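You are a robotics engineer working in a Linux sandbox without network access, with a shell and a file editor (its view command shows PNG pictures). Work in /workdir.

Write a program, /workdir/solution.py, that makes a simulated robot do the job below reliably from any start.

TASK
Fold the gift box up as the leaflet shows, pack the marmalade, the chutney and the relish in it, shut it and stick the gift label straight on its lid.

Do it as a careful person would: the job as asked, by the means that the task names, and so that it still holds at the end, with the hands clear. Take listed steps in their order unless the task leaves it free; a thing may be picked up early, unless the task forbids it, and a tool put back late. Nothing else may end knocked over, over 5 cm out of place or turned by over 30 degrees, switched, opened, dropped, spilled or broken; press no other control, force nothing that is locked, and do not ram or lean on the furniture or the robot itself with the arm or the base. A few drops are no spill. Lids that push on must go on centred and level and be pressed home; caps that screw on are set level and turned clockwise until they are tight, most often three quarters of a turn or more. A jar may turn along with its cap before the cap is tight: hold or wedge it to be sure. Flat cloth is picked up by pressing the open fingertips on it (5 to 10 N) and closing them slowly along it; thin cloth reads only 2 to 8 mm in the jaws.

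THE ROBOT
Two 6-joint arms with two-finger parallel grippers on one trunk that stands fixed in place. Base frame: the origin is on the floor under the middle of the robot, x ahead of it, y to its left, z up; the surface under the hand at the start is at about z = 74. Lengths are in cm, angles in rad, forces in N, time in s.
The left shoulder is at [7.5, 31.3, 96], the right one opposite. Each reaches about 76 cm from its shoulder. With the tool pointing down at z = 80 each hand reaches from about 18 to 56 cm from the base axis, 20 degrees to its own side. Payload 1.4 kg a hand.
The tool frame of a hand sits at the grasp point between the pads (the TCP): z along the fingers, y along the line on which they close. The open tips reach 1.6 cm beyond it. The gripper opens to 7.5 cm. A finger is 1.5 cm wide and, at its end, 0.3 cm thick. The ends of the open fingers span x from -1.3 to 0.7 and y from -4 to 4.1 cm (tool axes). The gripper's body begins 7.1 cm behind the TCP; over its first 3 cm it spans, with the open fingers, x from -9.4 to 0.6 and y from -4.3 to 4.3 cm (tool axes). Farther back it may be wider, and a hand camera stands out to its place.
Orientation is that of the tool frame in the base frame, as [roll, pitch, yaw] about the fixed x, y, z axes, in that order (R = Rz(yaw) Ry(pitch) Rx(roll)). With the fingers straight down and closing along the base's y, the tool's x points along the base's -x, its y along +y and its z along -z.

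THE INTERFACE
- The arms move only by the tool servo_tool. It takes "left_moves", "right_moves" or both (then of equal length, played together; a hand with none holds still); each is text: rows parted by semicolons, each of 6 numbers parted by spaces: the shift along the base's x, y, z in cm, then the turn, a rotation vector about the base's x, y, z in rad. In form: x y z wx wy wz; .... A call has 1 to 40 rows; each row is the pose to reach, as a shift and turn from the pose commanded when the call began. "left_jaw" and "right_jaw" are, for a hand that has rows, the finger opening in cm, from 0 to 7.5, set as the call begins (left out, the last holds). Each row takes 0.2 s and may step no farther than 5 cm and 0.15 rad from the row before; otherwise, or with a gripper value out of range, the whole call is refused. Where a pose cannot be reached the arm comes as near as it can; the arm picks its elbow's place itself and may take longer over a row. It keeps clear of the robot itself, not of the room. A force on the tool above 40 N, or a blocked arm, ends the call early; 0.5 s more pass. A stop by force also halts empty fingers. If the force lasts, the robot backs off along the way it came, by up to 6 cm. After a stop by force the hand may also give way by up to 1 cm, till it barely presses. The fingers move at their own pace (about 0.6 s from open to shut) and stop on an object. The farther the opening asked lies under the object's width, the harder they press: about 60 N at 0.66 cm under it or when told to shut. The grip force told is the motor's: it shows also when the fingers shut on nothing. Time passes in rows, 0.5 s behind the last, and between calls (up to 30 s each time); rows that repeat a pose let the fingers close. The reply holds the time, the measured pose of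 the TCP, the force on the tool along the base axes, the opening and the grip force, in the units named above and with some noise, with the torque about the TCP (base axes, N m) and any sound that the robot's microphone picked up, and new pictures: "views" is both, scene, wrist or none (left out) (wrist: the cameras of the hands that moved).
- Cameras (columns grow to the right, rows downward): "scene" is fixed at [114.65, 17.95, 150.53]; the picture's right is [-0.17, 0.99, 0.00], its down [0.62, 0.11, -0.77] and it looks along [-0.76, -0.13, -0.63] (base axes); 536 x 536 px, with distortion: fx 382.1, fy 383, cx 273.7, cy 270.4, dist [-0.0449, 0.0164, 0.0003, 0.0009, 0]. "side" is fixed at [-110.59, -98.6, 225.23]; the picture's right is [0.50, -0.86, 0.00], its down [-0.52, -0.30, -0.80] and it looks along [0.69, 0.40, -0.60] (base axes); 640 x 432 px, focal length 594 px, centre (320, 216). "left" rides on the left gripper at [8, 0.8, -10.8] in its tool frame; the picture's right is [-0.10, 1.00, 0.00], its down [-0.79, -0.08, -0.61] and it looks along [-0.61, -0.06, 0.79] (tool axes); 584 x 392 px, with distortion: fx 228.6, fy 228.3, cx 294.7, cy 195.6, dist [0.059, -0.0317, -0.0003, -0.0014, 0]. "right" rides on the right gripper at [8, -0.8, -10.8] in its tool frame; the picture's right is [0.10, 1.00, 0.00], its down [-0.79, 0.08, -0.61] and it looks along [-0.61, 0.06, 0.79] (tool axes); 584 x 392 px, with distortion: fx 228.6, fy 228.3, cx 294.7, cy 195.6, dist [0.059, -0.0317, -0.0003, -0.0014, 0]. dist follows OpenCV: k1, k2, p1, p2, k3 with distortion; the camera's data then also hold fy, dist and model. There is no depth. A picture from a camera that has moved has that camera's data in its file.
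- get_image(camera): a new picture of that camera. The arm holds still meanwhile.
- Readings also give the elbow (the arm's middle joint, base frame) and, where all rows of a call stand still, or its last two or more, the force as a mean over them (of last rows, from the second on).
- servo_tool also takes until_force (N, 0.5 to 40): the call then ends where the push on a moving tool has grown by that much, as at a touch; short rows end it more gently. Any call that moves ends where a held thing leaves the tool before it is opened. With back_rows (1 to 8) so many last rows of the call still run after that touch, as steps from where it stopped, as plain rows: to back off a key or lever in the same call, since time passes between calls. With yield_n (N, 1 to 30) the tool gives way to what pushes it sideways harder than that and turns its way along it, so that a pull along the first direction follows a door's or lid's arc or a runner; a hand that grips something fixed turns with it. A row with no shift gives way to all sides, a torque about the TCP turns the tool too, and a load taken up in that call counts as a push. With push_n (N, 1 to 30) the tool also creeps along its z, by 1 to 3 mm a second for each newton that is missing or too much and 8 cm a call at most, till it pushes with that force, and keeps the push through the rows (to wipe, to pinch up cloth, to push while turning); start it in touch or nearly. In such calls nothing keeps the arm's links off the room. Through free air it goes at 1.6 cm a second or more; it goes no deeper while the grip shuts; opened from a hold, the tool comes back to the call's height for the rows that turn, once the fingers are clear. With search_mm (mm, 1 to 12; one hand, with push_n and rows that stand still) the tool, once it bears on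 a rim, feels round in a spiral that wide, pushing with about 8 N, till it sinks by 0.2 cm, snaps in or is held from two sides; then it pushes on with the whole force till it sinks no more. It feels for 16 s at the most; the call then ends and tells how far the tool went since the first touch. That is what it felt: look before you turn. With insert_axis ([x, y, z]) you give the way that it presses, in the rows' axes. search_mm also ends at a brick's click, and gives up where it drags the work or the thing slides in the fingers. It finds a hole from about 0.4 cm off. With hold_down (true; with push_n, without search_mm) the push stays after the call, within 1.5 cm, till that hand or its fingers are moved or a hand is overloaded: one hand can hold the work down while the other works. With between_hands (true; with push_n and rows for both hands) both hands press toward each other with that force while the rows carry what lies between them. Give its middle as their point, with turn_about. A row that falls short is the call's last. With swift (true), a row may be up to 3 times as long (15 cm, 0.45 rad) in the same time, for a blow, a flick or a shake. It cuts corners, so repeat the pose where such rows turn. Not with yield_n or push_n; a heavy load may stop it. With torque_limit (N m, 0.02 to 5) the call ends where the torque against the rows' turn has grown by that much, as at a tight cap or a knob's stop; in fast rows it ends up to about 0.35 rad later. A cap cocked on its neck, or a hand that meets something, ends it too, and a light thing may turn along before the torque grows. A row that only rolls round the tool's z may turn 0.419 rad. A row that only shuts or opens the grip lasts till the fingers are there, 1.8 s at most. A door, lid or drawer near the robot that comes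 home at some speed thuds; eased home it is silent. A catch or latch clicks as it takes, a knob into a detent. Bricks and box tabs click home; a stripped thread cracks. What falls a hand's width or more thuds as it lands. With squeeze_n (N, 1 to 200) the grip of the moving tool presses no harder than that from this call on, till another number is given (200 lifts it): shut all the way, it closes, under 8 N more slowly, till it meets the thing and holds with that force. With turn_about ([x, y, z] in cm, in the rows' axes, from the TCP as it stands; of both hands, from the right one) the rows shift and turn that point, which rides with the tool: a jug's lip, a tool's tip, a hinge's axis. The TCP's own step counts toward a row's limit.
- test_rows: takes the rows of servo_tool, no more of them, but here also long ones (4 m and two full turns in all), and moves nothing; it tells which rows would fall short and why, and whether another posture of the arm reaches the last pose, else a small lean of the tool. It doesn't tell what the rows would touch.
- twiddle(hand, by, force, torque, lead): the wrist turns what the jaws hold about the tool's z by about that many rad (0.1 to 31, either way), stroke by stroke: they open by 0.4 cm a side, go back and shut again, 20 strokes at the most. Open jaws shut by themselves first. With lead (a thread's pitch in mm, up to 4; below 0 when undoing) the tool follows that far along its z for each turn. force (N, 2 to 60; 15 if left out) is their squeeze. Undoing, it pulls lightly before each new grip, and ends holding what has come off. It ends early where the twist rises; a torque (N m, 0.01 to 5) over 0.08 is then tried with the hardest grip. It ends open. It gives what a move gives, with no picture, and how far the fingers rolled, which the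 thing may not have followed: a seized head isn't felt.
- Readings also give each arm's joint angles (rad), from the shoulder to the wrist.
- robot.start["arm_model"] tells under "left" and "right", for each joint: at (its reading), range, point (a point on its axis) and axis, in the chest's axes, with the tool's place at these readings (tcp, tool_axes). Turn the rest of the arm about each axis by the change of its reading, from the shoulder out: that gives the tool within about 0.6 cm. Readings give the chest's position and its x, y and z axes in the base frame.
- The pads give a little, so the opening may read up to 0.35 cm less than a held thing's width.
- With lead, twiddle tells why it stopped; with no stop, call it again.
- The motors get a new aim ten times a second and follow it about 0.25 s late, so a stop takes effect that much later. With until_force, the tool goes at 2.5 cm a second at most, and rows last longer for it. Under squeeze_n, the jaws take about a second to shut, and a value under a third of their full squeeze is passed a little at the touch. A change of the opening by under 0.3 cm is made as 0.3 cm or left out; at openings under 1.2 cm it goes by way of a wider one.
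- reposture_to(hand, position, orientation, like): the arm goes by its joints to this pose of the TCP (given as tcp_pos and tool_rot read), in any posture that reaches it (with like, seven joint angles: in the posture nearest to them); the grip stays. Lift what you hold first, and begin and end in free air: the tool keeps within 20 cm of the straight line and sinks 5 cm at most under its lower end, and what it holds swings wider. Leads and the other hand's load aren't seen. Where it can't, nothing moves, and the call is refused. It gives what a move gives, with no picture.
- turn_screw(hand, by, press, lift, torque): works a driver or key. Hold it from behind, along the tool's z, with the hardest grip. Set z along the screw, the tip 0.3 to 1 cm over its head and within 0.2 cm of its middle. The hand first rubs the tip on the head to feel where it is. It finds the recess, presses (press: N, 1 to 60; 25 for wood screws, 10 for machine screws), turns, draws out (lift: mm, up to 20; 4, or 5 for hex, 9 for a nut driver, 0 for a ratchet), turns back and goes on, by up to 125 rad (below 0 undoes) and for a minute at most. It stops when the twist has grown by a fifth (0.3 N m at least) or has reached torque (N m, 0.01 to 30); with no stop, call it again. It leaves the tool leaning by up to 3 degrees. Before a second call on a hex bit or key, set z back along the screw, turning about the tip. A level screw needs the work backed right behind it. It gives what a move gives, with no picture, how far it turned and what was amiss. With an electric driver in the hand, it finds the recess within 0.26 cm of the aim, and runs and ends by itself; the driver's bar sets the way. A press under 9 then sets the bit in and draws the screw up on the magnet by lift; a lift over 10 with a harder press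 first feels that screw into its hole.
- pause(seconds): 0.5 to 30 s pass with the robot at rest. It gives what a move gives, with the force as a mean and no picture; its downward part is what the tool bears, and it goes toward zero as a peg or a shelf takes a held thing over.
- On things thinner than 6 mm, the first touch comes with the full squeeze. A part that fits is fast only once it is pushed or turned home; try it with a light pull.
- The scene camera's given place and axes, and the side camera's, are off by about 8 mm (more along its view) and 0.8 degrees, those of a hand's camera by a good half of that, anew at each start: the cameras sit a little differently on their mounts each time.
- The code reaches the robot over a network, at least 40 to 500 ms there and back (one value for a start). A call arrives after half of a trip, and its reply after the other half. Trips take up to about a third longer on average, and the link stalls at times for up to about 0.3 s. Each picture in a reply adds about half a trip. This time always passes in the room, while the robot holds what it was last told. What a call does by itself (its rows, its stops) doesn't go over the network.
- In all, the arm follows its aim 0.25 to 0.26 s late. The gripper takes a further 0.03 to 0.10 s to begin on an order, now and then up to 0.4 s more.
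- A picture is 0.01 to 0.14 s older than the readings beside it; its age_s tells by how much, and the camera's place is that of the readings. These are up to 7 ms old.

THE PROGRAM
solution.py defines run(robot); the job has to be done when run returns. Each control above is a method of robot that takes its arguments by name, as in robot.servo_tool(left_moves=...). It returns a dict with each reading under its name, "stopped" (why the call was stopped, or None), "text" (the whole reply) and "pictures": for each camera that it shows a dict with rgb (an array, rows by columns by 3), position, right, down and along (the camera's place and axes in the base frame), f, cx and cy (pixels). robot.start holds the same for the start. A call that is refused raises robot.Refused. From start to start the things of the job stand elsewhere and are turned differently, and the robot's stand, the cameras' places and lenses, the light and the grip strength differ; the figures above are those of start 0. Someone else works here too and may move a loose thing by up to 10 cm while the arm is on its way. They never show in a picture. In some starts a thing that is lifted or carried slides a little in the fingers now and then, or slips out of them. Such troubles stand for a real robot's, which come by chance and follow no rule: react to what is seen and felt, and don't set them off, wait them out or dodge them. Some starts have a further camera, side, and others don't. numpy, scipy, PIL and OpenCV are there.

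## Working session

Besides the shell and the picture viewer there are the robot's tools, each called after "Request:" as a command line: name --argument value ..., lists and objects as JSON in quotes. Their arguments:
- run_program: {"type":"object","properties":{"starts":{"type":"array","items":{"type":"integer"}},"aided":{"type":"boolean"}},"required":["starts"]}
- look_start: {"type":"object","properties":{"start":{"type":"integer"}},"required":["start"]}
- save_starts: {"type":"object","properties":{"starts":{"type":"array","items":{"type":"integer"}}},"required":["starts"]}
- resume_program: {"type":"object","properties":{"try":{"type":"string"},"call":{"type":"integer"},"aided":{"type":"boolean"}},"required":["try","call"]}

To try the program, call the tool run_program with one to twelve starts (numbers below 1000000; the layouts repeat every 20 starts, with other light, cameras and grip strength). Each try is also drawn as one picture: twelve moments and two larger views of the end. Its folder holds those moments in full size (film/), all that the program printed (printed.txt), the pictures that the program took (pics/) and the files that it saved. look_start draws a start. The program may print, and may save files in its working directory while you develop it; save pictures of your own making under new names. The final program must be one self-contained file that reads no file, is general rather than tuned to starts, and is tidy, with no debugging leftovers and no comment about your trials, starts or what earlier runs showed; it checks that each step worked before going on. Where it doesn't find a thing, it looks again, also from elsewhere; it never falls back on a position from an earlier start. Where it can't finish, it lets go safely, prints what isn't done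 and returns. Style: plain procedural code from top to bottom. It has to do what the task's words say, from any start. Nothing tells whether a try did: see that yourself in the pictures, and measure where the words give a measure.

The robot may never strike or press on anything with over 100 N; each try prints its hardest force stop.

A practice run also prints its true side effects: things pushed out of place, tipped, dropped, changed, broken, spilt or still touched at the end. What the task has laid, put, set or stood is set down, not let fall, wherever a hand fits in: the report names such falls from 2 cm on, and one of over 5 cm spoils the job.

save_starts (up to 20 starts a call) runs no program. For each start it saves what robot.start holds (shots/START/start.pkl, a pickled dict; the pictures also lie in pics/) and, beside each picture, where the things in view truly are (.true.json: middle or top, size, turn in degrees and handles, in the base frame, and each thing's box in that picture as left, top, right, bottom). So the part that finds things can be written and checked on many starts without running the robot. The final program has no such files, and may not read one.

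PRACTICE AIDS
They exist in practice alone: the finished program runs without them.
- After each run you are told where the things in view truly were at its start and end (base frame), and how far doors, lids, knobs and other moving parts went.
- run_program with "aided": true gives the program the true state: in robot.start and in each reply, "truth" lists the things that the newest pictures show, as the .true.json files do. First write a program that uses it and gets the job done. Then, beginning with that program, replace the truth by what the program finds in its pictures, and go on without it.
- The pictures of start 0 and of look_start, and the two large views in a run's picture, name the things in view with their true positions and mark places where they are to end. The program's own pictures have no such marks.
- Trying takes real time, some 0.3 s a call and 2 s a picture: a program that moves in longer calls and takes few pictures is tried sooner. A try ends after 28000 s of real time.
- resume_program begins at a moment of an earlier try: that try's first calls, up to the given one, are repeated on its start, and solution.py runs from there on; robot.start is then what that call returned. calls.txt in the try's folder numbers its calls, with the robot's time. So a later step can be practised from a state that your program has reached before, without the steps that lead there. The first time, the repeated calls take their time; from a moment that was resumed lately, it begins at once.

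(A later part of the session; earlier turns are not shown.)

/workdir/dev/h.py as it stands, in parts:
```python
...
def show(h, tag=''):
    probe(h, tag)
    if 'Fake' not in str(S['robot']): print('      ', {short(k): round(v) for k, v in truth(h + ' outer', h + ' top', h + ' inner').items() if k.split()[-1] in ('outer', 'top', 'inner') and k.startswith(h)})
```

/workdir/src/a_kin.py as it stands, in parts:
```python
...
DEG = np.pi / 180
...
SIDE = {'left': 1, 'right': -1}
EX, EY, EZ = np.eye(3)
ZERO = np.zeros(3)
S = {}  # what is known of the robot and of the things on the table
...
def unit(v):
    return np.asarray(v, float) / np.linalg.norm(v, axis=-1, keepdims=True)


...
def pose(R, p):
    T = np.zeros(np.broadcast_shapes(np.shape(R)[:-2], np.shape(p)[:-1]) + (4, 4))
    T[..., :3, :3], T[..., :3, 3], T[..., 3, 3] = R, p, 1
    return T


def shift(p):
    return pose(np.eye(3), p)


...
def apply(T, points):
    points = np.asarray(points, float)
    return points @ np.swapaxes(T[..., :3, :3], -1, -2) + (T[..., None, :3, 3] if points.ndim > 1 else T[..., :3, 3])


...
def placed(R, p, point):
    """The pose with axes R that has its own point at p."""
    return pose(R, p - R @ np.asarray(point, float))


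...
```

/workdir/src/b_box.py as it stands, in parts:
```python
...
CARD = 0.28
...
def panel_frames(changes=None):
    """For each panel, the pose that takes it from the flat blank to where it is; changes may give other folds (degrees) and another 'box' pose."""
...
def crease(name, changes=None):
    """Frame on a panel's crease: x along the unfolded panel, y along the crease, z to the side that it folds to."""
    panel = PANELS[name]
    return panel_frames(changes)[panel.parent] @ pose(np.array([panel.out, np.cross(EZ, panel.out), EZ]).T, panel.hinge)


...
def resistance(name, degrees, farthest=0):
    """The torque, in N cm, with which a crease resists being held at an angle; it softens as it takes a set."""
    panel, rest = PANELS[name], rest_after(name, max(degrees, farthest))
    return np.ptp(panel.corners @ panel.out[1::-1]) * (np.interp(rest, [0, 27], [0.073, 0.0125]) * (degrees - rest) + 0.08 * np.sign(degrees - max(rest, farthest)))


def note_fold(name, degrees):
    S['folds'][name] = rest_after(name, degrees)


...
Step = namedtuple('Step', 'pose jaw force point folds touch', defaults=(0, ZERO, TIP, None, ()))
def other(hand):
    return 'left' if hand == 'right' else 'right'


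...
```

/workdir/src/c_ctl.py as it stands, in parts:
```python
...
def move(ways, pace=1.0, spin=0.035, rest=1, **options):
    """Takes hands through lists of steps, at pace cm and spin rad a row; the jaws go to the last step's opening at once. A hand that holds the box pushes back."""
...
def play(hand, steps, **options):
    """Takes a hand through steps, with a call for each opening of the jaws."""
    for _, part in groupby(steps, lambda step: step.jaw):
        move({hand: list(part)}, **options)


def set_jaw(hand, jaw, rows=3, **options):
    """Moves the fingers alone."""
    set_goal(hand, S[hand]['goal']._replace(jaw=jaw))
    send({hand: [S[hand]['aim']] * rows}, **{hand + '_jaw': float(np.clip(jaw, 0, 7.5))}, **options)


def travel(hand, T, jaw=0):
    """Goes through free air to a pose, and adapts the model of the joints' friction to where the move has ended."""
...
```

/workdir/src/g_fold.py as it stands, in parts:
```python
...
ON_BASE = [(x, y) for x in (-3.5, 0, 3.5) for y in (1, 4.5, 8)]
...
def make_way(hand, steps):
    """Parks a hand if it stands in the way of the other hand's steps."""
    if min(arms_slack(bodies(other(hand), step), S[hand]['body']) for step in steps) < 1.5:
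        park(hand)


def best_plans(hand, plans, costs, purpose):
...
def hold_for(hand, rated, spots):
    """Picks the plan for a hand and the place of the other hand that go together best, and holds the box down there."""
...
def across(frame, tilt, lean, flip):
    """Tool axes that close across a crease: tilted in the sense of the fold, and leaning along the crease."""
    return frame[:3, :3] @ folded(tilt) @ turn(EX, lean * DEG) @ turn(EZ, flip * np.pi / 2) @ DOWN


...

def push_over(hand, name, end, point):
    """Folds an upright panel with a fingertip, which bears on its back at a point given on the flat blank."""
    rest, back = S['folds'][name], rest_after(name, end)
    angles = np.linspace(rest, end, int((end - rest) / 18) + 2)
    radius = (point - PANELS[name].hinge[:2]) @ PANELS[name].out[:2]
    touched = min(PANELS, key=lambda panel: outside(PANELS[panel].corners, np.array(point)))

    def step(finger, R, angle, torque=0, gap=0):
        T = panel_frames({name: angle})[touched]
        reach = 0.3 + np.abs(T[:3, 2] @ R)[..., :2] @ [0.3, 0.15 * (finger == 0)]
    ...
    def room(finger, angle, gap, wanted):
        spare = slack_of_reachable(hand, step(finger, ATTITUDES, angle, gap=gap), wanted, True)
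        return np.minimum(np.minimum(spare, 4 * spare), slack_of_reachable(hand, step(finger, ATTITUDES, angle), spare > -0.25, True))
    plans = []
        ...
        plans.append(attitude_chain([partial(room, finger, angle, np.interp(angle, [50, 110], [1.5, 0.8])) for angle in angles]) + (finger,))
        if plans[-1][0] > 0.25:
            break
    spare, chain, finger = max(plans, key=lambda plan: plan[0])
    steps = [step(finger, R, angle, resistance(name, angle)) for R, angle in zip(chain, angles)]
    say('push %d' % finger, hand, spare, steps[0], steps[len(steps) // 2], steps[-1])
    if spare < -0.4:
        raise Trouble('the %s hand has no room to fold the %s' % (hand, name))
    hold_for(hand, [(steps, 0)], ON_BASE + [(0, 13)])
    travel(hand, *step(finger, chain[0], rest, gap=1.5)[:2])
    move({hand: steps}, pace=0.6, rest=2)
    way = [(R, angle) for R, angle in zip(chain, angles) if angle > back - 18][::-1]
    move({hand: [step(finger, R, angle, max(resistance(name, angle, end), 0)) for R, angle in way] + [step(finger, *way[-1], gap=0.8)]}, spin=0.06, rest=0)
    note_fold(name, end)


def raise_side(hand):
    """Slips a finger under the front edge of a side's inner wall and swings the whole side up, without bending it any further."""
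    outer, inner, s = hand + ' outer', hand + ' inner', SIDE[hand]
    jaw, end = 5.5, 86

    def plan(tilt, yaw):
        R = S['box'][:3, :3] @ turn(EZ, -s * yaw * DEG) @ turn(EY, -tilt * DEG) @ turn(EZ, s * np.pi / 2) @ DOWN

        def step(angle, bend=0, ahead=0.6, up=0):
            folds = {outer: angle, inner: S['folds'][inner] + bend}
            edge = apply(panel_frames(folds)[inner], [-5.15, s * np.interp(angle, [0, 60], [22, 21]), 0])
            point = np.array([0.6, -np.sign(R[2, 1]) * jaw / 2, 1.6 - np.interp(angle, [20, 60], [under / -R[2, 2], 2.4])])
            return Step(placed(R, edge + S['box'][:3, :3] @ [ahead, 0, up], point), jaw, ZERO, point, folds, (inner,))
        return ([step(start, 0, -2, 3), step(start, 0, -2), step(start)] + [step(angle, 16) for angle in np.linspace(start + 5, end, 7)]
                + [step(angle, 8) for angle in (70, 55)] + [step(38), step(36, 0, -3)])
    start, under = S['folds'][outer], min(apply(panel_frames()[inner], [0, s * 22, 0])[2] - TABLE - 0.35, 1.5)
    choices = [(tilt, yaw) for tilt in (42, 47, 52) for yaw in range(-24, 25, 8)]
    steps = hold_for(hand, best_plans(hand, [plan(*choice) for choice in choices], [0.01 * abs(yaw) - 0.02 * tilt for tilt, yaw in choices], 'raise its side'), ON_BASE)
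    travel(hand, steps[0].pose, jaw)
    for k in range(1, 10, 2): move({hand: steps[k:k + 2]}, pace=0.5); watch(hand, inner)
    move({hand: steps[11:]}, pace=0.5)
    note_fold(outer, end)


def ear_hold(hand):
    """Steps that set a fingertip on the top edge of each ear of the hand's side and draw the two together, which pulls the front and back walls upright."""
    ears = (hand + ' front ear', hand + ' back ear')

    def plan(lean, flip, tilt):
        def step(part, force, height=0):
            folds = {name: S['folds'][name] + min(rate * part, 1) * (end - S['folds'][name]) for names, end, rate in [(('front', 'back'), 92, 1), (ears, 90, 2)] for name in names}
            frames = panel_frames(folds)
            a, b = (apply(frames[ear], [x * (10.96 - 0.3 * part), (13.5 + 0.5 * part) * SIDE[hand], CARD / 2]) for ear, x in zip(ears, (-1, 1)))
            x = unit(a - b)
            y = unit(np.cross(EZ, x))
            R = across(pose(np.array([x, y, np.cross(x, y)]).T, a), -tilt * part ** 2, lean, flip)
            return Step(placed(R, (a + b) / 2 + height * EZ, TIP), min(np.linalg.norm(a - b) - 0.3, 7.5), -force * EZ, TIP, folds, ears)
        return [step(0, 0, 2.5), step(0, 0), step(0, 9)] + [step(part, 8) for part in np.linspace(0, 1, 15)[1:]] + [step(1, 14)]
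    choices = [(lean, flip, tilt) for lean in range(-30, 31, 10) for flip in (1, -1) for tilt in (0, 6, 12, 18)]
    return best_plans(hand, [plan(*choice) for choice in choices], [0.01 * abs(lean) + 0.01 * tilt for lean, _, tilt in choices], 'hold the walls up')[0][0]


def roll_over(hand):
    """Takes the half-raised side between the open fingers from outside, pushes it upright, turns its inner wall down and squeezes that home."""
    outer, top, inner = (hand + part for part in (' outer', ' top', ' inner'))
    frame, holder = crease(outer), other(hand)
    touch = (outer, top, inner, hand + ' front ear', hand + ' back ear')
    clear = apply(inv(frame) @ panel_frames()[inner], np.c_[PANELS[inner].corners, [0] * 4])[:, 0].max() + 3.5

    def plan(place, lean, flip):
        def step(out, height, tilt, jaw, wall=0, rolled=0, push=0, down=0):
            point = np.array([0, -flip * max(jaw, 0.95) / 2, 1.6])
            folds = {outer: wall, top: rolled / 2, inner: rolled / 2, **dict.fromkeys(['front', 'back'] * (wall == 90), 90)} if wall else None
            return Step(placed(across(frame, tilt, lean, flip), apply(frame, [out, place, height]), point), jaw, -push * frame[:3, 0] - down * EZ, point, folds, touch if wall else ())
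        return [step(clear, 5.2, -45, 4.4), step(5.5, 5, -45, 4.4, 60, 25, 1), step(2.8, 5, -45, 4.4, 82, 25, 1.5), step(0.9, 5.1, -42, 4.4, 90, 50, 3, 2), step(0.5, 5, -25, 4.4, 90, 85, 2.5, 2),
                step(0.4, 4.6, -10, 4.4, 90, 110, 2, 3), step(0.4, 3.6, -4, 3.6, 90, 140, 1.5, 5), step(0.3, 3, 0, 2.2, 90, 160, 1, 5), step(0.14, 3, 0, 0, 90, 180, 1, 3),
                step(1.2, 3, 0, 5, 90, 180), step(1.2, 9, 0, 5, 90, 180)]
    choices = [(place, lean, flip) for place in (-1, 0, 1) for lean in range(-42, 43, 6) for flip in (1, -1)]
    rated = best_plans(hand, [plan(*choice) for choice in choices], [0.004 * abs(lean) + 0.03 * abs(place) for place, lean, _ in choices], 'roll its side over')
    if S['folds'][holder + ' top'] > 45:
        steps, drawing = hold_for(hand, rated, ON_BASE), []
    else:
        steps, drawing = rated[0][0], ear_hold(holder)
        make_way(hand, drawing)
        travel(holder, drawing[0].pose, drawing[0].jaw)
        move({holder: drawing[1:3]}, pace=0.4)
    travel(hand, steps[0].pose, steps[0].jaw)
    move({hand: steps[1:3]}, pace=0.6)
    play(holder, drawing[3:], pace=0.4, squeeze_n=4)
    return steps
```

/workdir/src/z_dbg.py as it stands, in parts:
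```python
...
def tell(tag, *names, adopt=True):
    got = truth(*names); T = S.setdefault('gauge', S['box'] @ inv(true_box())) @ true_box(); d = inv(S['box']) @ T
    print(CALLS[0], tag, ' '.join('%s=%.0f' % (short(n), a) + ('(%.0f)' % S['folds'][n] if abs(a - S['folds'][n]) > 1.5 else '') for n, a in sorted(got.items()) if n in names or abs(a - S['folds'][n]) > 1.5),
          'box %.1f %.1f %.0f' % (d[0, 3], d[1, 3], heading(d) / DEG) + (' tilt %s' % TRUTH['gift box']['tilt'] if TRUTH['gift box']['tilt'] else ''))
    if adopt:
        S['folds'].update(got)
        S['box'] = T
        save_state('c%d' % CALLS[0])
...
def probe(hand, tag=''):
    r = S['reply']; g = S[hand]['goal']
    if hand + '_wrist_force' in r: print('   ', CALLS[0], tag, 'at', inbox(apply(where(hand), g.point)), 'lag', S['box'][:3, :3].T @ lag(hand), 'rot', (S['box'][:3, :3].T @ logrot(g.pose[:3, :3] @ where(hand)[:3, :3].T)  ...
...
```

View /workdir/v/a.png

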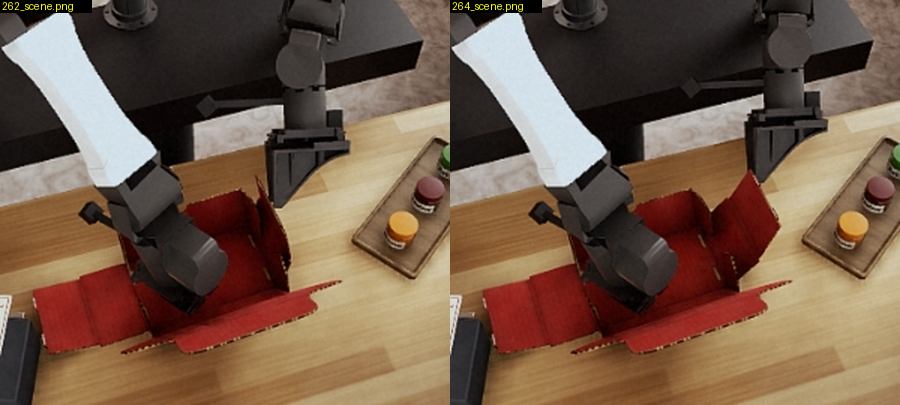

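Request:
resume_program --try "072_start9" --call 218 --aided true

```text
start 9: the program ran to its end; ended at 747 s after 61 calls; force stops 0; side effects: jam box right back ear is still touched; jam box left side is still touched; jam box left inner is still touched; picture: runs/073_start9/film.png
truly, at the start (base frame, cm): gift box middle [35.3, 2.1, 74.1], turned -79.0 degrees; marmalade middle [43.5, 27.5, 76.7], turned 24.0 degrees; gift box inside top [35.7, 2.2, 74.3], turned -79.0 degrees; chutney middle [39.0, 34.4, 76.7], turned 33.0 degrees; relish middle [34.5, 41.2, 76.7], turned 42.0 degrees; gift label middle [41.8, -32.0, 81.5], turned -110.0 degrees; gift box front wall middle [26.6, 0.3, 74.1], turned to 0.0 degrees (shut 90.0, open 0.0); gift box right front ear middle [29.1, -11.4, 74.1], turned to -0.0 degrees (shut 90.0, open 0.0); gift box right outer wall middle [37.9, -10.8, 74.1], turned to -0.0 degrees (shut 90.0, open 0.0); gift box left front ear middle [24.3, 12.1, 74.1], turned to -0.0 degrees (shut 90.0, open 0.0); gift box right wall top middle [38.6, -14.3, 74.1], turned to 0.0 degrees (shut 90.0, open 0.0); gift box left inner wall middle [31.3, 21.9, 74.1], turned to 0.0 degrees (shut 90.0, open 0.0); gift box left outer wall middle [32.7, 14.9, 74.1], turned to -0.0 degrees (shut 90.0, open 0.0); gift box back wall middle [44.0, 3.8, 74.1], turned to -0.0 degrees (shut 90.0, open 0.0); gift box left wall top middle [32.0, 18.4, 74.1], turned to 0.0 degrees (shut 90.0, open 0.0); gift box right inner wall middle [39.3, -17.7, 74.1], turned to 0.0 degrees (shut 90.0, open 0.0)
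truly, at the end (base frame, cm): gift box middle [40.2, -2.5, 74.2], turned -89.0 degrees; marmalade middle [43.5, 27.5, 76.7], turned 24.0 degrees; gift box inside top [40.6, -2.5, 74.3], turned -89.0 degrees; chutney middle [39.0, 34.4, 76.7], turned 33.0 degrees; relish middle [34.5, 41.2, 76.7], turned 42.0 degrees; gift label middle [41.8, -32.0, 81.5], turned -110.0 degrees; gift box left inner wall middle [40.0, 6.7, 77.8], turned to 123.7 degrees (shut 90.0, open 0.0); gift box left outer wall middle [40.0, 7.3, 77.4], turned to 90.5 degrees (shut 90.0, open 0.0); gift box left front ear middle [36.2, 6.9, 77.7], turned to 90.0 degrees (shut 90.0, open 0.0); gift box left wall top middle [40.0, 7.0, 80.9], turned to 55.6 degrees (shut 90.0, open 0.0); gift box right back ear middle [43.4, -11.7, 77.2], turned to 95.3 degrees (shut 90.0, open 0.0); gift box left back ear middle [43.0, 7.1, 77.2], turned to 89.9 degrees (shut 90.0, open 0.0); gift box right front ear middle [36.6, -12.2, 77.7], turned to 87.1 degrees (shut 90.0, open 0.0); gift box right outer wall middle [40.4, -15.6, 74.2], turned to 0.0 degrees (shut 90.0, open 0.0); gift box right lid wing middle [45.4, -13.5, 86.1], turned to -0.1 degrees (shut 90.0, open 0.0); gift box right wall top middle [40.5, -19.2, 74.2], turned to 0.3 degrees (shut 90.0, open 0.0)
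truly, parts that move: gift box front wall turns from 90 (shut) to 0 (open) degrees: 0 at the start, 0 to 92.4 on the way, 75.6 at the end; gift box right front ear turns from 90 (shut) to 0 (open) degrees: -0 at the start, -0 to 89 on the way, 87.1 at the end; gift box right outer wall turns from 90 (shut) to 0 (open) degrees: -0 at the start, -0 to 0.8 on the way, 0 at the end; gift box left front ear turns from 90 (shut) to 0 (open) degrees: -0 at the start, -0 to 107.1 on the way, 90 at the end; gift box right wall top turns from 90 (shut) to 0 (open) degrees: 0 at the start, 0 to 0.3 on the way, 0.3 at the end; gift box left inner wall turns from 90 (shut) to 0 (open) degrees: 0 at the start, 0 to 123.8 on the way, 123.7 at the end; gift box left outer wall turns from 90 (shut) to 0 (open) degrees: -0 at the start, -0 to 93.7 on the way, 90.5 at the end; gift box back wall turns from 90 (shut) to 0 (open) degrees: -0 at the start, -0 to 70.3 on the way, 68.5 at the end
229 pushed front=76(63) lo=41(50) box 0.2 0.1 -1
243 pushed front=76 box 0.1 -0.0 0
    266  at [-0.41 12.46  5.6 ] lag [-0.59  0.16 -0.46] rot [ 1.  1. -0.] F [-3.  4.  3.] gap 4.42 0.1
       {'lo': 90, 'lt': 10, 'li': 27}
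    268  at [-0.44 10.57  5.47] lag [-0.56  0.15 -0.23] rot [ 1.  0. -1.] F [-2.  5. -0.] gap 4.42 0.0
       {'lo': 90, 'lt': 38, 'li': 35}
    270  at [-0.49  9.97  5.88] lag [-0.51  0.35 -0.74] rot [1. 1. 0.] F [-2.  4.  1.] gap 4.44 0.2
       {'lo': 90, 'lt': 43, 'li': 48}
    272  at [-0.35  9.98  5.25] lag [-0.65  0.24 -0.51] rot [ 1.  1. -0.] F [-3.  7.  5.] gap 4.46 1.1
       {'lo': 90, 'lt': 43, 'li': 72}
    274  at [-0.7   9.91  3.79] lag [-0.3   0.31 -0.05] rot [ 1.  0. -0.] F [-1.  4.  4.] gap 3.58 1.0
       {'lo': 90, 'lt': 43, 'li': 101}
    276  at [-1.01  9.88  3.42] lag [ 0.01  0.24 -0.28] rot [ 0. -0. -0.] F [-4.  6.  8.] gap 2.06 4.3
       {'lo': 90, 'lt': 43, 'li': 120}
    278  at [-0.82  9.9   3.39] lag [-0.18  0.06 -0.25] rot [ 0.  1. -0.] F [ 2. -2. -1.] gap 0.8 58.3
       {'lo': 90, 'lt': 56, 'li': 124}
```

```bash
cd /workdir && cat > dev/f1.py <<'EOF'
def job():
    print(S['folds']['back'], S['folds']['front'])
    S['folds']['back'] = 69
    steps = roll_over('left'); probe('right'); show('left')
    for st in steps[3:-2]:
        move({'left': [st]}, pace=0.4); show('left')
EOF
time ./go dev/f1.py 073_start9/c243 off
```

```text
53.0 75.6
  roll its side over l 0.51 (-1.0 13.8 6.7 z+5-5-5 x-7-4-4) (-1.0 8.1 5.1 z+5-1-7 x-7-1-5) (-1.0 9.5 3.1 z+5+0-7 x-7-0-5)
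  hold the walls up r 1.27 (0.4 -9.8 6.4 z+0+2-9 x+0+9+2) (0.2 -9.5 5.8 z+1+2-9 x-0+9+2) (0.0 -9.5 5.1 z+3+2-8 x-0+9+1)
real	0m2.116s
user	0m2.284s
sys	0m0.132s
```

Request:
resume_program --try "073_start9" --call 243 --aided true

```text
start 9: the program ran to its end; ended at 750 s after 36 calls; force stops 0; side effects: jam box right front ear is still touched; jam box left side is still touched; jam box left inner is still touched; picture: runs/074_start9/film.png
truly, at the start (base frame, cm): gift box middle [35.3, 2.1, 74.1], turned -79.0 degrees; marmalade middle [43.5, 27.5, 76.7], turned 24.0 degrees; gift box inside top [35.7, 2.2, 74.3], turned -79.0 degrees; chutney middle [39.0, 34.4, 76.7], turned 33.0 degrees; relish middle [34.5, 41.2, 76.7], turned 42.0 degrees; gift label middle [41.8, -32.0, 81.5], turned -110.0 degrees; gift box front wall middle [26.6, 0.3, 74.1], turned to 0.0 degrees (shut 90.0, open 0.0); gift box right front ear middle [29.1, -11.4, 74.1], turned to -0.0 degrees (shut 90.0, open 0.0); gift box right outer wall middle [37.9, -10.8, 74.1], turned to -0.0 degrees (shut 90.0, open 0.0); gift box left front ear middle [24.3, 12.1, 74.1], turned to -0.0 degrees (shut 90.0, open 0.0); gift box right wall top middle [38.6, -14.3, 74.1], turned to 0.0 degrees (shut 90.0, open 0.0); gift box left inner wall middle [31.3, 21.9, 74.1], turned to 0.0 degrees (shut 90.0, open 0.0); gift box left outer wall middle [32.7, 14.9, 74.1], turned to -0.0 degrees (shut 90.0, open 0.0); gift box back wall middle [44.0, 3.8, 74.1], turned to -0.0 degrees (shut 90.0, open 0.0); gift box left wall top middle [32.0, 18.4, 74.1], turned to 0.0 degrees (shut 90.0, open 0.0); gift box right inner wall middle [39.3, -17.7, 74.1], turned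 to 0.0 degrees (shut 90.0, open 0.0)
truly, at the end (base frame, cm): gift box middle [40.2, -2.5, 74.1], turned -89.0 degrees; marmalade middle [43.5, 27.5, 76.7], turned 24.0 degrees; gift box inside top [40.6, -2.5, 74.3], turned -89.0 degrees; chutney middle [39.0, 34.4, 76.7], turned 33.0 degrees; relish middle [34.5, 41.2, 76.7], turned 42.0 degrees; gift label middle [41.8, -32.0, 81.5], turned -110.0 degrees; gift box left front ear middle [37.0, 6.9, 77.2], turned to 89.8 degrees (shut 90.0, open 0.0); gift box left inner wall middle [40.1, 6.7, 77.7], turned to 115.8 degrees (shut 90.0, open 0.0); gift box left outer wall middle [40.1, 7.3, 77.4], turned to 90.3 degrees (shut 90.0, open 0.0); gift box left wall top middle [40.1, 6.9, 80.8], turned to 64.0 degrees (shut 90.0, open 0.0); gift box right front ear middle [37.2, -11.6, 77.2], turned to 101.3 degrees (shut 90.0, open 0.0); gift box right back ear middle [43.9, -12.2, 77.6], turned to 84.9 degrees (shut 90.0, open 0.0); gift box left back ear middle [43.7, 7.0, 77.6], turned to 89.9 degrees (shut 90.0, open 0.0); gift box right outer wall middle [40.4, -15.6, 74.2], turned to 0.0 degrees (shut 90.0, open 0.0); gift box right lid wing middle [47.1, -13.6, 86.1], turned to -0.1 degrees (shut 90.0, open 0.0); gift box right wall top middle [40.4, -19.2, 74.2], turned to 0.3 degrees (shut 90.0, open 0.0)
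truly, parts that move: gift box front wall turns from 90 (shut) to 0 (open) degrees: 0 at the start, 0 to 92.4 on the way, 91.3 at the end; gift box right front ear turns from 90 (shut) to 0 (open) degrees: -0 at the start, -0 to 101.3 on the way, 101.3 at the end; gift box right outer wall turns from 90 (shut) to 0 (open) degrees: -0 at the start, -0 to 0.8 on the way, 0 at the end; gift box left front ear turns from 90 (shut) to 0 (open) degrees: -0 at the start, -0 to 106.2 on the way, 89.8 at the end; gift box right wall top turns from 90 (shut) to 0 (open) degrees: 0 at the start, 0 to 0.3 on the way, 0.3 at the end; gift box left inner wall turns from 90 (shut) to 0 (open) degrees: 0 at the start, 0 to 115.8 on the way, 115.8 at the end; gift box left outer wall turns from 90 (shut) to 0 (open) degrees: -0 at the start, -0 to 93.3 on the way, 90.3 at the end; gift box back wall turns from 90 (shut) to 0 (open) degrees: -0 at the start, -0 to 69.8 on the way, 69.8 at the end
53.0 75.6
    266  at [-0.09 -9.23  4.81] lag [ 0.09 -0.26  0.18] rot [-1. -1. -1.] F [ 3. -1. 16.] gap 1.56 0.1
    266  at [-0.31 12.5   5.64] lag [-0.69  0.12 -0.5 ] rot [ 1.  1. -1.] F [-3.  4.  2.] gap 4.42 0.0
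       {'lt': 8, 'li': 25, 'lo': 90}
    268  at [-0.49 10.22  5.71] lag [-0.51  0.5  -0.47] rot [ 2.  1. -0.] F [-1.  4.  0.] gap 4.42 0.0
       {'lt': 36, 'li': 34, 'lo': 90}
    270  at [-0.5   9.96  5.74] lag [-0.5   0.36 -0.6 ] rot [1. 1. 0.] F [-2.  6.  1.] gap 4.44 0.2
       {'lt': 57, 'li': 34, 'lo': 90}
    272  at [-0.36  9.83  5.5 ] lag [-0.64  0.39 -0.76] rot [1. 1. 0.] F [-3.  6.  6.] gap 4.46 0.9
       {'lt': 65, 'li': 47, 'lo': 90}
    274  at [-0.52  9.89  3.97] lag [-0.48  0.33 -0.23] rot [1. 1. 0.] F [-2.  4.  4.] gap 3.58 1.2
       {'lt': 66, 'li': 76, 'lo': 90}
    276  at [-0.87  9.79  3.01] lag [-0.13  0.33  0.13] rot [ 1. -0.  0.] F [-1.  3.  3.] gap 2.2 1.0
       {'lt': 65, 'li': 100, 'lo': 90}
    278  at [-0.86  9.82  2.89] lag [-0.14  0.14  0.25] rot [ 0.  0. -0.] F [ 5. -3. -0.] gap 0.84 36.0
       {'lt': 64, 'li': 116, 'lo': 90}
```

```bash
cd /workdir && python3 - <<'EOF'
import re
p='src/g_fold.py'; s=open(p).read()
a=s.index("def ear_hold"); b=s.index("def roll_over")
s=s[:a]+'''def ear_hold(hand):
    """Steps that lay a finger's back edge across each ear of the hand's side and draw the two together, which pulls the front and back walls upright."""
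    ears, s = (hand + ' front ear', hand + ' back ear'), SIDE[hand]
    edge = np.array([-1.8, 0, 0.25])

    def plan(lean, tilt):
        def step(part, force, height=0):
            folds = {name: S['folds'][name] + min(rate * part, 1) * (end - S['folds'][name]) for names, end, rate in [(('front', 'back'), 92, 1), (ears, 90, 2)] for name in names}
            frames = panel_frames(folds)
            a, b = (apply(frames[ear], [x * (10.96 - 0.3 * part), (13.5 + 0.5 * part) * s, CARD / 2]) for ear, x in zip(ears, (-1, 1)))
            x = unit((a - b) - S['box'][:3, 1] * ((a - b) @ S['box'][:3, 1]))
            y = unit(np.cross(EZ, x))
            R = across(pose(np.array([x, y, np.cross(x, y)]).T, a), -tilt * part ** 2, s * lean, -s)
            return Step(placed(R, (a + b) / 2 + height * EZ, edge), min((a - b) @ x - 0.4, 7.5), -force * EZ, edge, folds, ears)
        return [step(0, 0, 2.5), step(0, 0), step(0, 9)] + [step(part, 8) for part in np.linspace(0, 1, 15)[1:]] + [step(1, 14)]
    choices = [(lean, tilt) for lean in range(18, 43, 6) for tilt in (0, 6, 12, 18)]
    return best_plans(hand, [plan(*choice) for choice in choices], [0.01 * (tilt - lean) for lean, tilt in choices], 'hold the walls up')[0][0]


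'''+s[b:]
open(p,'w').write(s)
EOF
./go dev/f1.py 073_start9/c243 off
```

```text
53.0 75.6
  roll its side over l 0.51 (-1.0 13.8 6.7 z+5-5-5 x-7-4-4) (-1.0 8.1 5.1 z+5-1-7 x-7-1-5) (-1.0 9.5 3.1 z+5+0-7 x-7-0-5)
  hold the walls up r 1.03 (0.4 -7.6 5.9 z+0+4-8 x-0+8+4) (0.2 -7.3 5.3 z+1+4-8 x-0+8+4) (0.2 -7.3 4.6 z+2+4-8 x-1+8+4)
```

Request:
resume_program --try "073_start9" --call 243 --aided true

```text
start 9: the program ran to its end; ended at 748 s after 36 calls; force stops 0; side effects: jam box left side is still touched; jam box left inner is still touched; jam box right front ear is still touched; picture: runs/075_start9/film.png
truly, at the start (base frame, cm): gift box middle [35.3, 2.1, 74.1], turned -79.0 degrees; marmalade middle [43.5, 27.5, 76.7], turned 24.0 degrees; gift box inside top [35.7, 2.2, 74.3], turned -79.0 degrees; chutney middle [39.0, 34.4, 76.7], turned 33.0 degrees; relish middle [34.5, 41.2, 76.7], turned 42.0 degrees; gift label middle [41.8, -32.0, 81.5], turned -110.0 degrees; gift box front wall middle [26.6, 0.3, 74.1], turned to 0.0 degrees (shut 90.0, open 0.0); gift box right front ear middle [29.1, -11.4, 74.1], turned to -0.0 degrees (shut 90.0, open 0.0); gift box right outer wall middle [37.9, -10.8, 74.1], turned to -0.0 degrees (shut 90.0, open 0.0); gift box left front ear middle [24.3, 12.1, 74.1], turned to -0.0 degrees (shut 90.0, open 0.0); gift box right wall top middle [38.6, -14.3, 74.1], turned to 0.0 degrees (shut 90.0, open 0.0); gift box left inner wall middle [31.3, 21.9, 74.1], turned to 0.0 degrees (shut 90.0, open 0.0); gift box left outer wall middle [32.7, 14.9, 74.1], turned to -0.0 degrees (shut 90.0, open 0.0); gift box back wall middle [44.0, 3.8, 74.1], turned to -0.0 degrees (shut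 90.0, open 0.0); gift box left wall top middle [32.0, 18.4, 74.1], turned to 0.0 degrees (shut 90.0, open 0.0); gift box right inner wall middle [39.3, -17.7, 74.1], turned to 0.0 degrees (shut 90.0, open 0.0)
truly, at the end (base frame, cm): gift box middle [40.2, -2.6, 74.1], turned -89.0 degrees; marmalade middle [43.5, 27.5, 76.7], turned 24.0 degrees; gift box inside top [40.6, -2.6, 74.3], turned -89.0 degrees; chutney middle [39.0, 34.4, 76.7], turned 33.0 degrees; relish middle [34.5, 41.2, 76.7], turned 42.0 degrees; gift label middle [41.8, -32.1, 81.5], turned -110.0 degrees; gift box left front ear middle [37.1, 6.9, 77.2], turned to 89.8 degrees (shut 90.0, open 0.0); gift box left inner wall middle [40.1, 6.6, 77.8], turned to 116.4 degrees (shut 90.0, open 0.0); gift box left outer wall middle [40.1, 7.2, 77.4], turned to 90.3 degrees (shut 90.0, open 0.0); gift box left wall top middle [40.1, 6.9, 80.8], turned to 63.4 degrees (shut 90.0, open 0.0); gift box right back ear middle [44.0, -12.3, 77.6], turned to 85.0 degrees (shut 90.0, open 0.0); gift box right front ear middle [37.3, -12.0, 77.2], turned to 92.7 degrees (shut 90.0, open 0.0); gift box left back ear middle [43.7, 6.9, 77.6], turned to 89.8 degrees (shut 90.0, open 0.0); gift box right outer wall middle [40.4, -15.7, 74.1], turned to 0.0 degrees (shut 90.0, open 0.0); gift box right lid wing middle [47.1, -13.6, 86.1], turned to -0.1 degrees (shut 90.0, open 0.0); gift box back wall middle [46.3, -2.5, 77.4], turned to 82.0 degrees (shut 90.0, open 0.0)
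truly, parts that move: gift box front wall turns from 90 (shut) to 0 (open) degrees: 0 at the start, 0 to 91.4 on the way, 91.3 at the end; gift box right front ear turns from 90 (shut) to 0 (open) degrees: -0 at the start, -0 to 94 on the way, 92.7 at the end; gift box right outer wall turns from 90 (shut) to 0 (open) degrees: -0 at the start, -0 to 0.1 on the way, 0 at the end; gift box left front ear turns from 90 (shut) to 0 (open) degrees: -0 at the start, -0 to 106.5 on the way, 89.8 at the end; gift box right wall top turns from 90 (shut) to 0 (open) degrees: 0 at the start, 0 to 0.3 on the way, 0.3 at the end; gift box left inner wall turns from 90 (shut) to 0 (open) degrees: 0 at the start, 0 to 116.4 on the way, 116.4 at the end; gift box left outer wall turns from 90 (shut) to 0 (open) degrees: -0 at the start, -0 to 92.7 on the way, 90.3 at the end; gift box back wall turns from 90 (shut) to 0 (open) degrees: -0 at the start, -0 to 82 on the way, 82 at the end
53.0 75.6
    266  at [ 0.26 -9.27  4.8 ] lag [-0.26 -0.22  0.19] rot [-1.  1. -1.] F [ 2.  1. 13.] gap 1.4 0.1
    266  at [-0.4  12.47  5.58] lag [-0.6   0.15 -0.44] rot [ 1.  1. -0.] F [-3.  3.  2.] gap 4.42 0.0
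       {'lt': 7, 'li': 23, 'lo': 90}
    268  at [-0.51 10.3   5.81] lag [-0.49  0.42 -0.57] rot [1. 1. 0.] F [-0.  3. -1.] gap 4.42 0.1
       {'lt': 34, 'li': 32, 'lo': 90}
    270  at [-0.53  9.82  5.79] lag [-0.47  0.5  -0.65] rot [1. 1. 0.] F [-2.  4.  2.] gap 4.44 0.1
       {'lt': 57, 'li': 34, 'lo': 90}
    272  at [-0.45  9.71  5.38] lag [-0.55  0.51 -0.64] rot [1. 1. 0.] F [-3.  5.  5.] gap 4.46 1.3
       {'lt': 65, 'li': 47, 'lo': 90}
    274  at [-0.57  9.8   3.9 ] lag [-0.43  0.42 -0.16] rot [1. 0. 0.] F [-2.  4.  4.] gap 3.56 1.6
       {'lt': 65, 'li': 77, 'lo': 90}
    276  at [-0.97  9.78  2.86] lag [-0.03  0.34  0.28] rot [ 0. -0.  0.] F [-1.  4.  4.] gap 2.04 1.0
       {'lt': 64, 'li': 102, 'lo': 90}
    278  at [-1.02  9.79  2.76] lag [0.02 0.17 0.38] rot [ 0. -0. -0.] F [ 4. -4. -1.] gap 0.82 60.0
       {'lt': 63, 'li': 116, 'lo': 90}
```

```bash
cd /workdir
python3 - <<'EOF'
p='/workdir/src/g_fold.py'; s=open(p).read()
a=s.index("def ear_hold"); b=s.index("def roll_over")
s=s[:a]+'''def ear_hold(hand):
    """Steps that lay a finger's back edge across the front ear of the hand's side and draw the front wall upright by it, till the other finger bears on the back ear."""
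    ears, s = (hand + ' front ear', hand + ' back ear'), SIDE[hand]

    def plan(lean, tilt):
        R = across(crease('front'), -tilt, s * lean, -s)
        jaw = 1.55 / (0.577 - np.tan(tilt * DEG)) - 1
        edge = np.array([-1.8, s * (jaw / 2 + 0.3), 0.25])

        def step(part, down=0, ahead=0, height=0):
            folds = {name: S['folds'][name] + part * (end - S['folds'][name]) for name, end in [('front', 92), (ears[0], 90)]}
            folds['back'] = 90 if part else S['folds']['back']
            at = apply(panel_frames(folds)[ears[0]], [-10.9, 13.6 * s, CARD / 2])
            return Step(placed(R, at + height * EZ, edge), jaw, S['box'][:3, :3] @ [ahead, 0, -down], edge, folds, ears)
        return [step(0, height=2.5), step(0), step(0, 8)] + [step(part, 8, 1) for part in (0.25, 0.5, 0.75, 1)] + [step(1, 8, 4.5), step(1, 14, 1)]
    choices = [(lean, tilt) for lean in range(18, 43, 6) for tilt in (0, 5, 10)]
    return best_plans(hand, [plan(*choice) for choice in choices], [0.03 * tilt - 0.01 * lean for lean, tilt in choices], 'hold the walls up')[0][0]


def hold_walls_up(hand):
    """Sets the front and back walls upright and keeps them so with one hand."""
    steps = ear_hold(hand)
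    make_way(other(hand), steps)
    travel(hand, steps[0].pose, steps[0].jaw)
    move({hand: steps[1:3]}, pace=0.4); probe(hand, 'landed')
    start, forth, back = push_plan(other(hand), 'back', 93, (18.5, -12.5 * SIDE[hand]), False)
    travel(other(hand), start.pose, start.jaw)
    move({other(hand): forth}, pace=0.6)
    move({hand: steps[3:]}, pace=0.4); probe(hand, 'drawn')
    S['folds'].update(steps[-1].folds)
    move({other(hand): [forth[-1]._replace(pose=shift(1.5 * S['box'][:3, 0]) @ forth[-1].pose, force=ZERO)]}, rest=0)


'''+s[b:]
old=s[s.index("    if S['folds'][holder + ' top'] > 45:"):]
s=s.replace(old,'''    steps = hold_for(hand, rated, ON_BASE) if S['folds'][holder + ' top'] > 45 else rated[0][0]
    travel(hand, steps[0].pose, steps[0].jaw)
    move({hand: steps[1:3]}, pace=0.6)
    return steps
''')
s=s.replace('''def push_over(hand, name, end, point):
    """Folds an upright panel with a fingertip, which bears on its back at a point given on the flat blank."""''','''def push_plan(hand, name, end, point, alone=True):
    """The start, the way there and the way back for a fingertip that folds an upright panel; it bears on its back at a point given on the flat blank."""''')
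s=s.replace("gap=gap), wanted, True)","gap=gap), wanted, alone)").replace("spare > -0.25, True))","spare > -0.25, alone))")
old=s[s.index("    hold_for(hand, [(steps, 0)], ON_BASE + [(0, 13)])"):s.index("def raise_side")]
s=s.replace(old,'''    way = [(R, angle) for R, angle in zip(chain, angles) if angle > back - 18][::-1]
    return (step(finger, chain[0], rest, gap=1.5), steps,
            [step(finger, R, angle, max(resistance(name, angle, end), 0)) for R, angle in way] + [step(finger, *way[-1], gap=0.8)])


def push_over(hand, name, end, point):
    start, forth, back = push_plan(hand, name, end, point)
    hold_for(hand, [(forth, 0)], ON_BASE + [(0, 13)])
    travel(hand, start.pose, start.jaw)
    move({hand: forth}, pace=0.6, rest=2)
    move({hand: back}, spin=0.06, rest=0)
    note_fold(name, end)


''')
open(p,'w').write(s)
EOF
cat > dev/f1.py <<'EOF'
def job():
    move({'left': [Step(shift([-1.5,0,1]) @ S['left']['goal'].pose, 5.5)]}); S['folds']['left outer'] = 42
    hold_walls_up('right'); tell('walls', 'front', 'back')
    steps = roll_over('left'); probe('right'); show('left')
    for st in steps[3:-2]:
        move({'left': [st]}, pace=0.4); show('left')
EOF
./go dev/f1.py 072_start9/c218 off
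```

```text
  hold the walls up r 0.11 (-2.6 -7.5 6.7 z+1+4-8 x-1+8+4) (-1.0 -7.4 6.2 z+1+4-8 x-1+8+4) (0.4 -7.3 5.3 z+1+4-8 x-1+8+4)
  push 0 l 0.79 (13.2 12.3 10.5 z-0-8-4 x-8-2+4) (7.7 12.3 12.8 z-0-8-4 x-8-2+4) (4.7 12.3 12.9 z-0-8-4 x-8-2+4)
  roll its side over l 0.58 (-1.0 13.8 6.7 z+5-5-5 x-7-4-4) (-1.0 8.1 5.1 z+5-1-7 x-7-1-5) (-1.0 9.5 3.1 z+5+0-7 x-7-0-5)
```

Request:
resume_program --try "072_start9" --call 218 --aided true

```text
start 9: the program ran to its end; ended at 687 s after 31 calls; force stops 0; side effects: jam box left side is still touched; jam box left inner is still touched; jam box right front ear is still touched; jam box right back ear is still touched; picture: runs/076_start9/film.png
truly, at the start (base frame, cm): gift box middle [35.3, 2.1, 74.1], turned -79.0 degrees; marmalade middle [43.5, 27.5, 76.7], turned 24.0 degrees; gift box inside top [35.7, 2.2, 74.3], turned -79.0 degrees; chutney middle [39.0, 34.4, 76.7], turned 33.0 degrees; relish middle [34.5, 41.2, 76.7], turned 42.0 degrees; gift label middle [41.8, -32.0, 81.5], turned -110.0 degrees; gift box front wall middle [26.6, 0.3, 74.1], turned to 0.0 degrees (shut 90.0, open 0.0); gift box right front ear middle [29.1, -11.4, 74.1], turned to -0.0 degrees (shut 90.0, open 0.0); gift box right outer wall middle [37.9, -10.8, 74.1], turned to -0.0 degrees (shut 90.0, open 0.0); gift box left front ear middle [24.3, 12.1, 74.1], turned to -0.0 degrees (shut 90.0, open 0.0); gift box right wall top middle [38.6, -14.3, 74.1], turned to 0.0 degrees (shut 90.0, open 0.0); gift box left inner wall middle [31.3, 21.9, 74.1], turned to 0.0 degrees (shut 90.0, open 0.0); gift box left outer wall middle [32.7, 14.9, 74.1], turned to -0.0 degrees (shut 90.0, open 0.0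); gift box back wall middle [44.0, 3.8, 74.1], turned to -0.0 degrees (shut 90.0, open 0.0); gift box left wall top middle [32.0, 18.4, 74.1], turned to 0.0 degrees (shut 90.0, open 0.0); gift box right inner wall middle [39.3, -17.7, 74.1], turned to 0.0 degrees (shut 90.0, open 0.0)
truly, at the end (base frame, cm): gift box middle [39.3, -2.5, 74.1], turned -80.0 degrees; marmalade middle [43.5, 27.5, 76.7], turned 24.0 degrees; gift box inside top [39.7, -2.4, 74.3], turned -80.0 degrees; chutney middle [39.0, 34.4, 76.7], turned 33.0 degrees; relish middle [34.5, 41.2, 76.7], turned 42.0 degrees; gift label middle [41.8, -32.0, 81.5], turned -110.0 degrees; gift box left inner wall middle [37.6, 6.6, 77.7], turned to 110.6 degrees (shut 90.0, open 0.0); gift box left outer wall middle [37.5, 7.2, 77.4], turned to 90.0 degrees (shut 90.0, open 0.0); gift box left front ear middle [34.5, 6.3, 77.3], turned to 89.6 degrees (shut 90.0, open 0.0); gift box left wall top middle [37.6, 6.9, 80.8], turned to 69.5 degrees (shut 90.0, open 0.0); gift box left back ear middle [41.0, 7.5, 77.5], turned to 89.6 degrees (shut 90.0, open 0.0); gift box right back ear middle [44.3, -10.9, 77.5], turned to 96.7 degrees (shut 90.0, open 0.0); gift box right front ear middle [37.9, -12.4, 77.3], turned to 89.0 degrees (shut 90.0, open 0.0); gift box right lid wing middle [47.2, -12.3, 86.1], turned to -0.1 degrees (shut 90.0, open 0.0); gift box right outer wall middle [41.6, -15.3, 74.2], turned to 0.1 degrees (shut 90.0, open 0.0); gift box back wall middle [45.2, -1.4, 77.4], turned to 84.1 degrees (shut 90.0, open 0.0)
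truly, parts that move: gift box front wall turns from 90 (shut) to 0 (open) degrees: 0 at the start, 0 to 89.2 on the way, 89.2 at the end; gift box right front ear turns from 90 (shut) to 0 (open) degrees: -0 at the start, -0 to 89 on the way, 89 at the end; gift box right outer wall turns from 90 (shut) to 0 (open) degrees: -0 at the start, -0 to 0.1 on the way, 0.1 at the end; gift box left front ear turns from 90 (shut) to 0 (open) degrees: -0 at the start, -0 to 90 on the way, 89.6 at the end; gift box right wall top turns from 90 (shut) to 0 (open) degrees: 0 at the start, 0 to 0.3 on the way, 0.3 at the end; gift box left inner wall turns from 90 (shut) to 0 (open) degrees: 0 at the start, 0 to 110.6 on the way, 110.6 at the end; gift box left outer wall turns from 90 (shut) to 0 (open) degrees: -0 at the start, -0 to 90.4 on the way, 90 at the end; gift box back wall turns from 90 (shut) to 0 (open) degrees: -0 at the start, -0 to 84.1 on the way, 84.1 at the end
  hold the walls up r 0.11
    224 landed at [-4.31 -9.8   6.74] lag [-0.09  0.11 -0.05] rot [ 0.  0. -0.] F [-0.  1. 10.] gap 2.88 0.2
    230 drawn at [-0.56 -9.65  5.25] lag [-0.79  0.16 -0.01] rot [ 2.  3. -0.] F [-1. -0. 16.] gap 2.84 0.1
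232 walls back=84(90) front=89(92) rbe=94(85) rfe=86(90) box -0.6 0.2 9
    236  at [-1.43 -9.74  5.21] lag [-0.77  0.25  0.03] rot [ 2.  3. -1.] F [-1. -0. 16.] gap 2.84 0.1
    236  at [ 0.35 12.4   5.76] lag [-0.35  0.22 -0.62] rot [ 1.  1. -0.] F [-3.  6.  4.] gap 4.36 0.2
       {'lt': 10, 'li': 26, 'lo': 90}
    238  at [ 0.71 10.23  6.29] lag [-0.71  0.49 -1.05] rot [ 2.  2. -1.] F [-1.  6. -0.] gap 4.36 0.5
       {'lt': 28, 'li': 34, 'lo': 90}
    240  at [ 0.74 10.09  6.08] lag [-0.74  0.23 -0.94] rot [ 1.  2. -1.] F [-1.  7.  3.] gap 4.38 2.1
       {'lt': 50, 'li': 37, 'lo': 90}
    242  at [ 0.79 10.    5.32] lag [-0.79  0.22 -0.58] rot [ 1.  1. -1.] F [-0.  7.  5.] gap 4.38 1.4
       {'lt': 77, 'li': 37, 'lo': 90}
    244  at [0.54 9.89 3.94] lag [-0.54  0.33 -0.2 ] rot [ 1.  1. -0.] F [0. 5. 4.] gap 3.6 1.1
       {'lt': 89, 'li': 52, 'lo': 90}
    246  at [0.26 9.89 3.24] lag [-0.26  0.23 -0.1 ] rot [ 1.  0. -0.] F [-0.  5.  5.] gap 2.24 2.4
       {'lt': 90, 'li': 73, 'lo': 90}
    248  at [0.35 9.79 3.35] lag [-0.35  0.17 -0.21] rot [ 0.  1. -1.] F [ 1. -3. -0.] gap 0.84 60.3
       {'lt': 70, 'li': 111, 'lo': 90}
```

```bash
cd /workdir && cat > dev/f1.py <<'EOF'
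def job():
    steps = roll_over('left')
    play('left', steps[3:8], pace=0.4); show('left')
    for jaw in (1.9, 1.6, 1.3, 1.0):
        st = steps[7]; d = (st.jaw - jaw) / 2 * np.sign(st.point[1])
        move({'left': [st._replace(jaw=jaw, pose=st.pose @ shift([0, d, 0]), point=st.point - [0, d, 0])]}, pace=0.4); show('left')
    st = S['left']['goal']
    move({'left': [st._replace(force=-12 * EZ)]}); show('left')
    set_jaw('left', 0.7, squeeze_n=15); show('left')
    print(TRUTH['gift box left inner wall'], TRUTH['gift box left wall top'])
EOF
./go dev/f1.py 076_start9/c232 off
```

```text
  roll its side over l 0.51 (0.0 13.8 6.7 z+6-5-5 x-7-4-4) (-0.0 8.1 5.1 z+6-1-7 x-7-1-6) (0.0 9.5 3.1 z+6+0-7 x-7-0-6)Traceback (most recent call last):
  File "<string>", line 4, in <module>
    try: s.job()
         ~~~~~^^
  File "/workdir/solution.py", line 1052, in job
    print(TRUTH['gift box left inner wall'], TRUTH['gift box left wall top'])
          ~~~~~^^^^^^^^^^^^^^^^^^^^^^^^^^^^
KeyError: 'gift box left inner wall'
```

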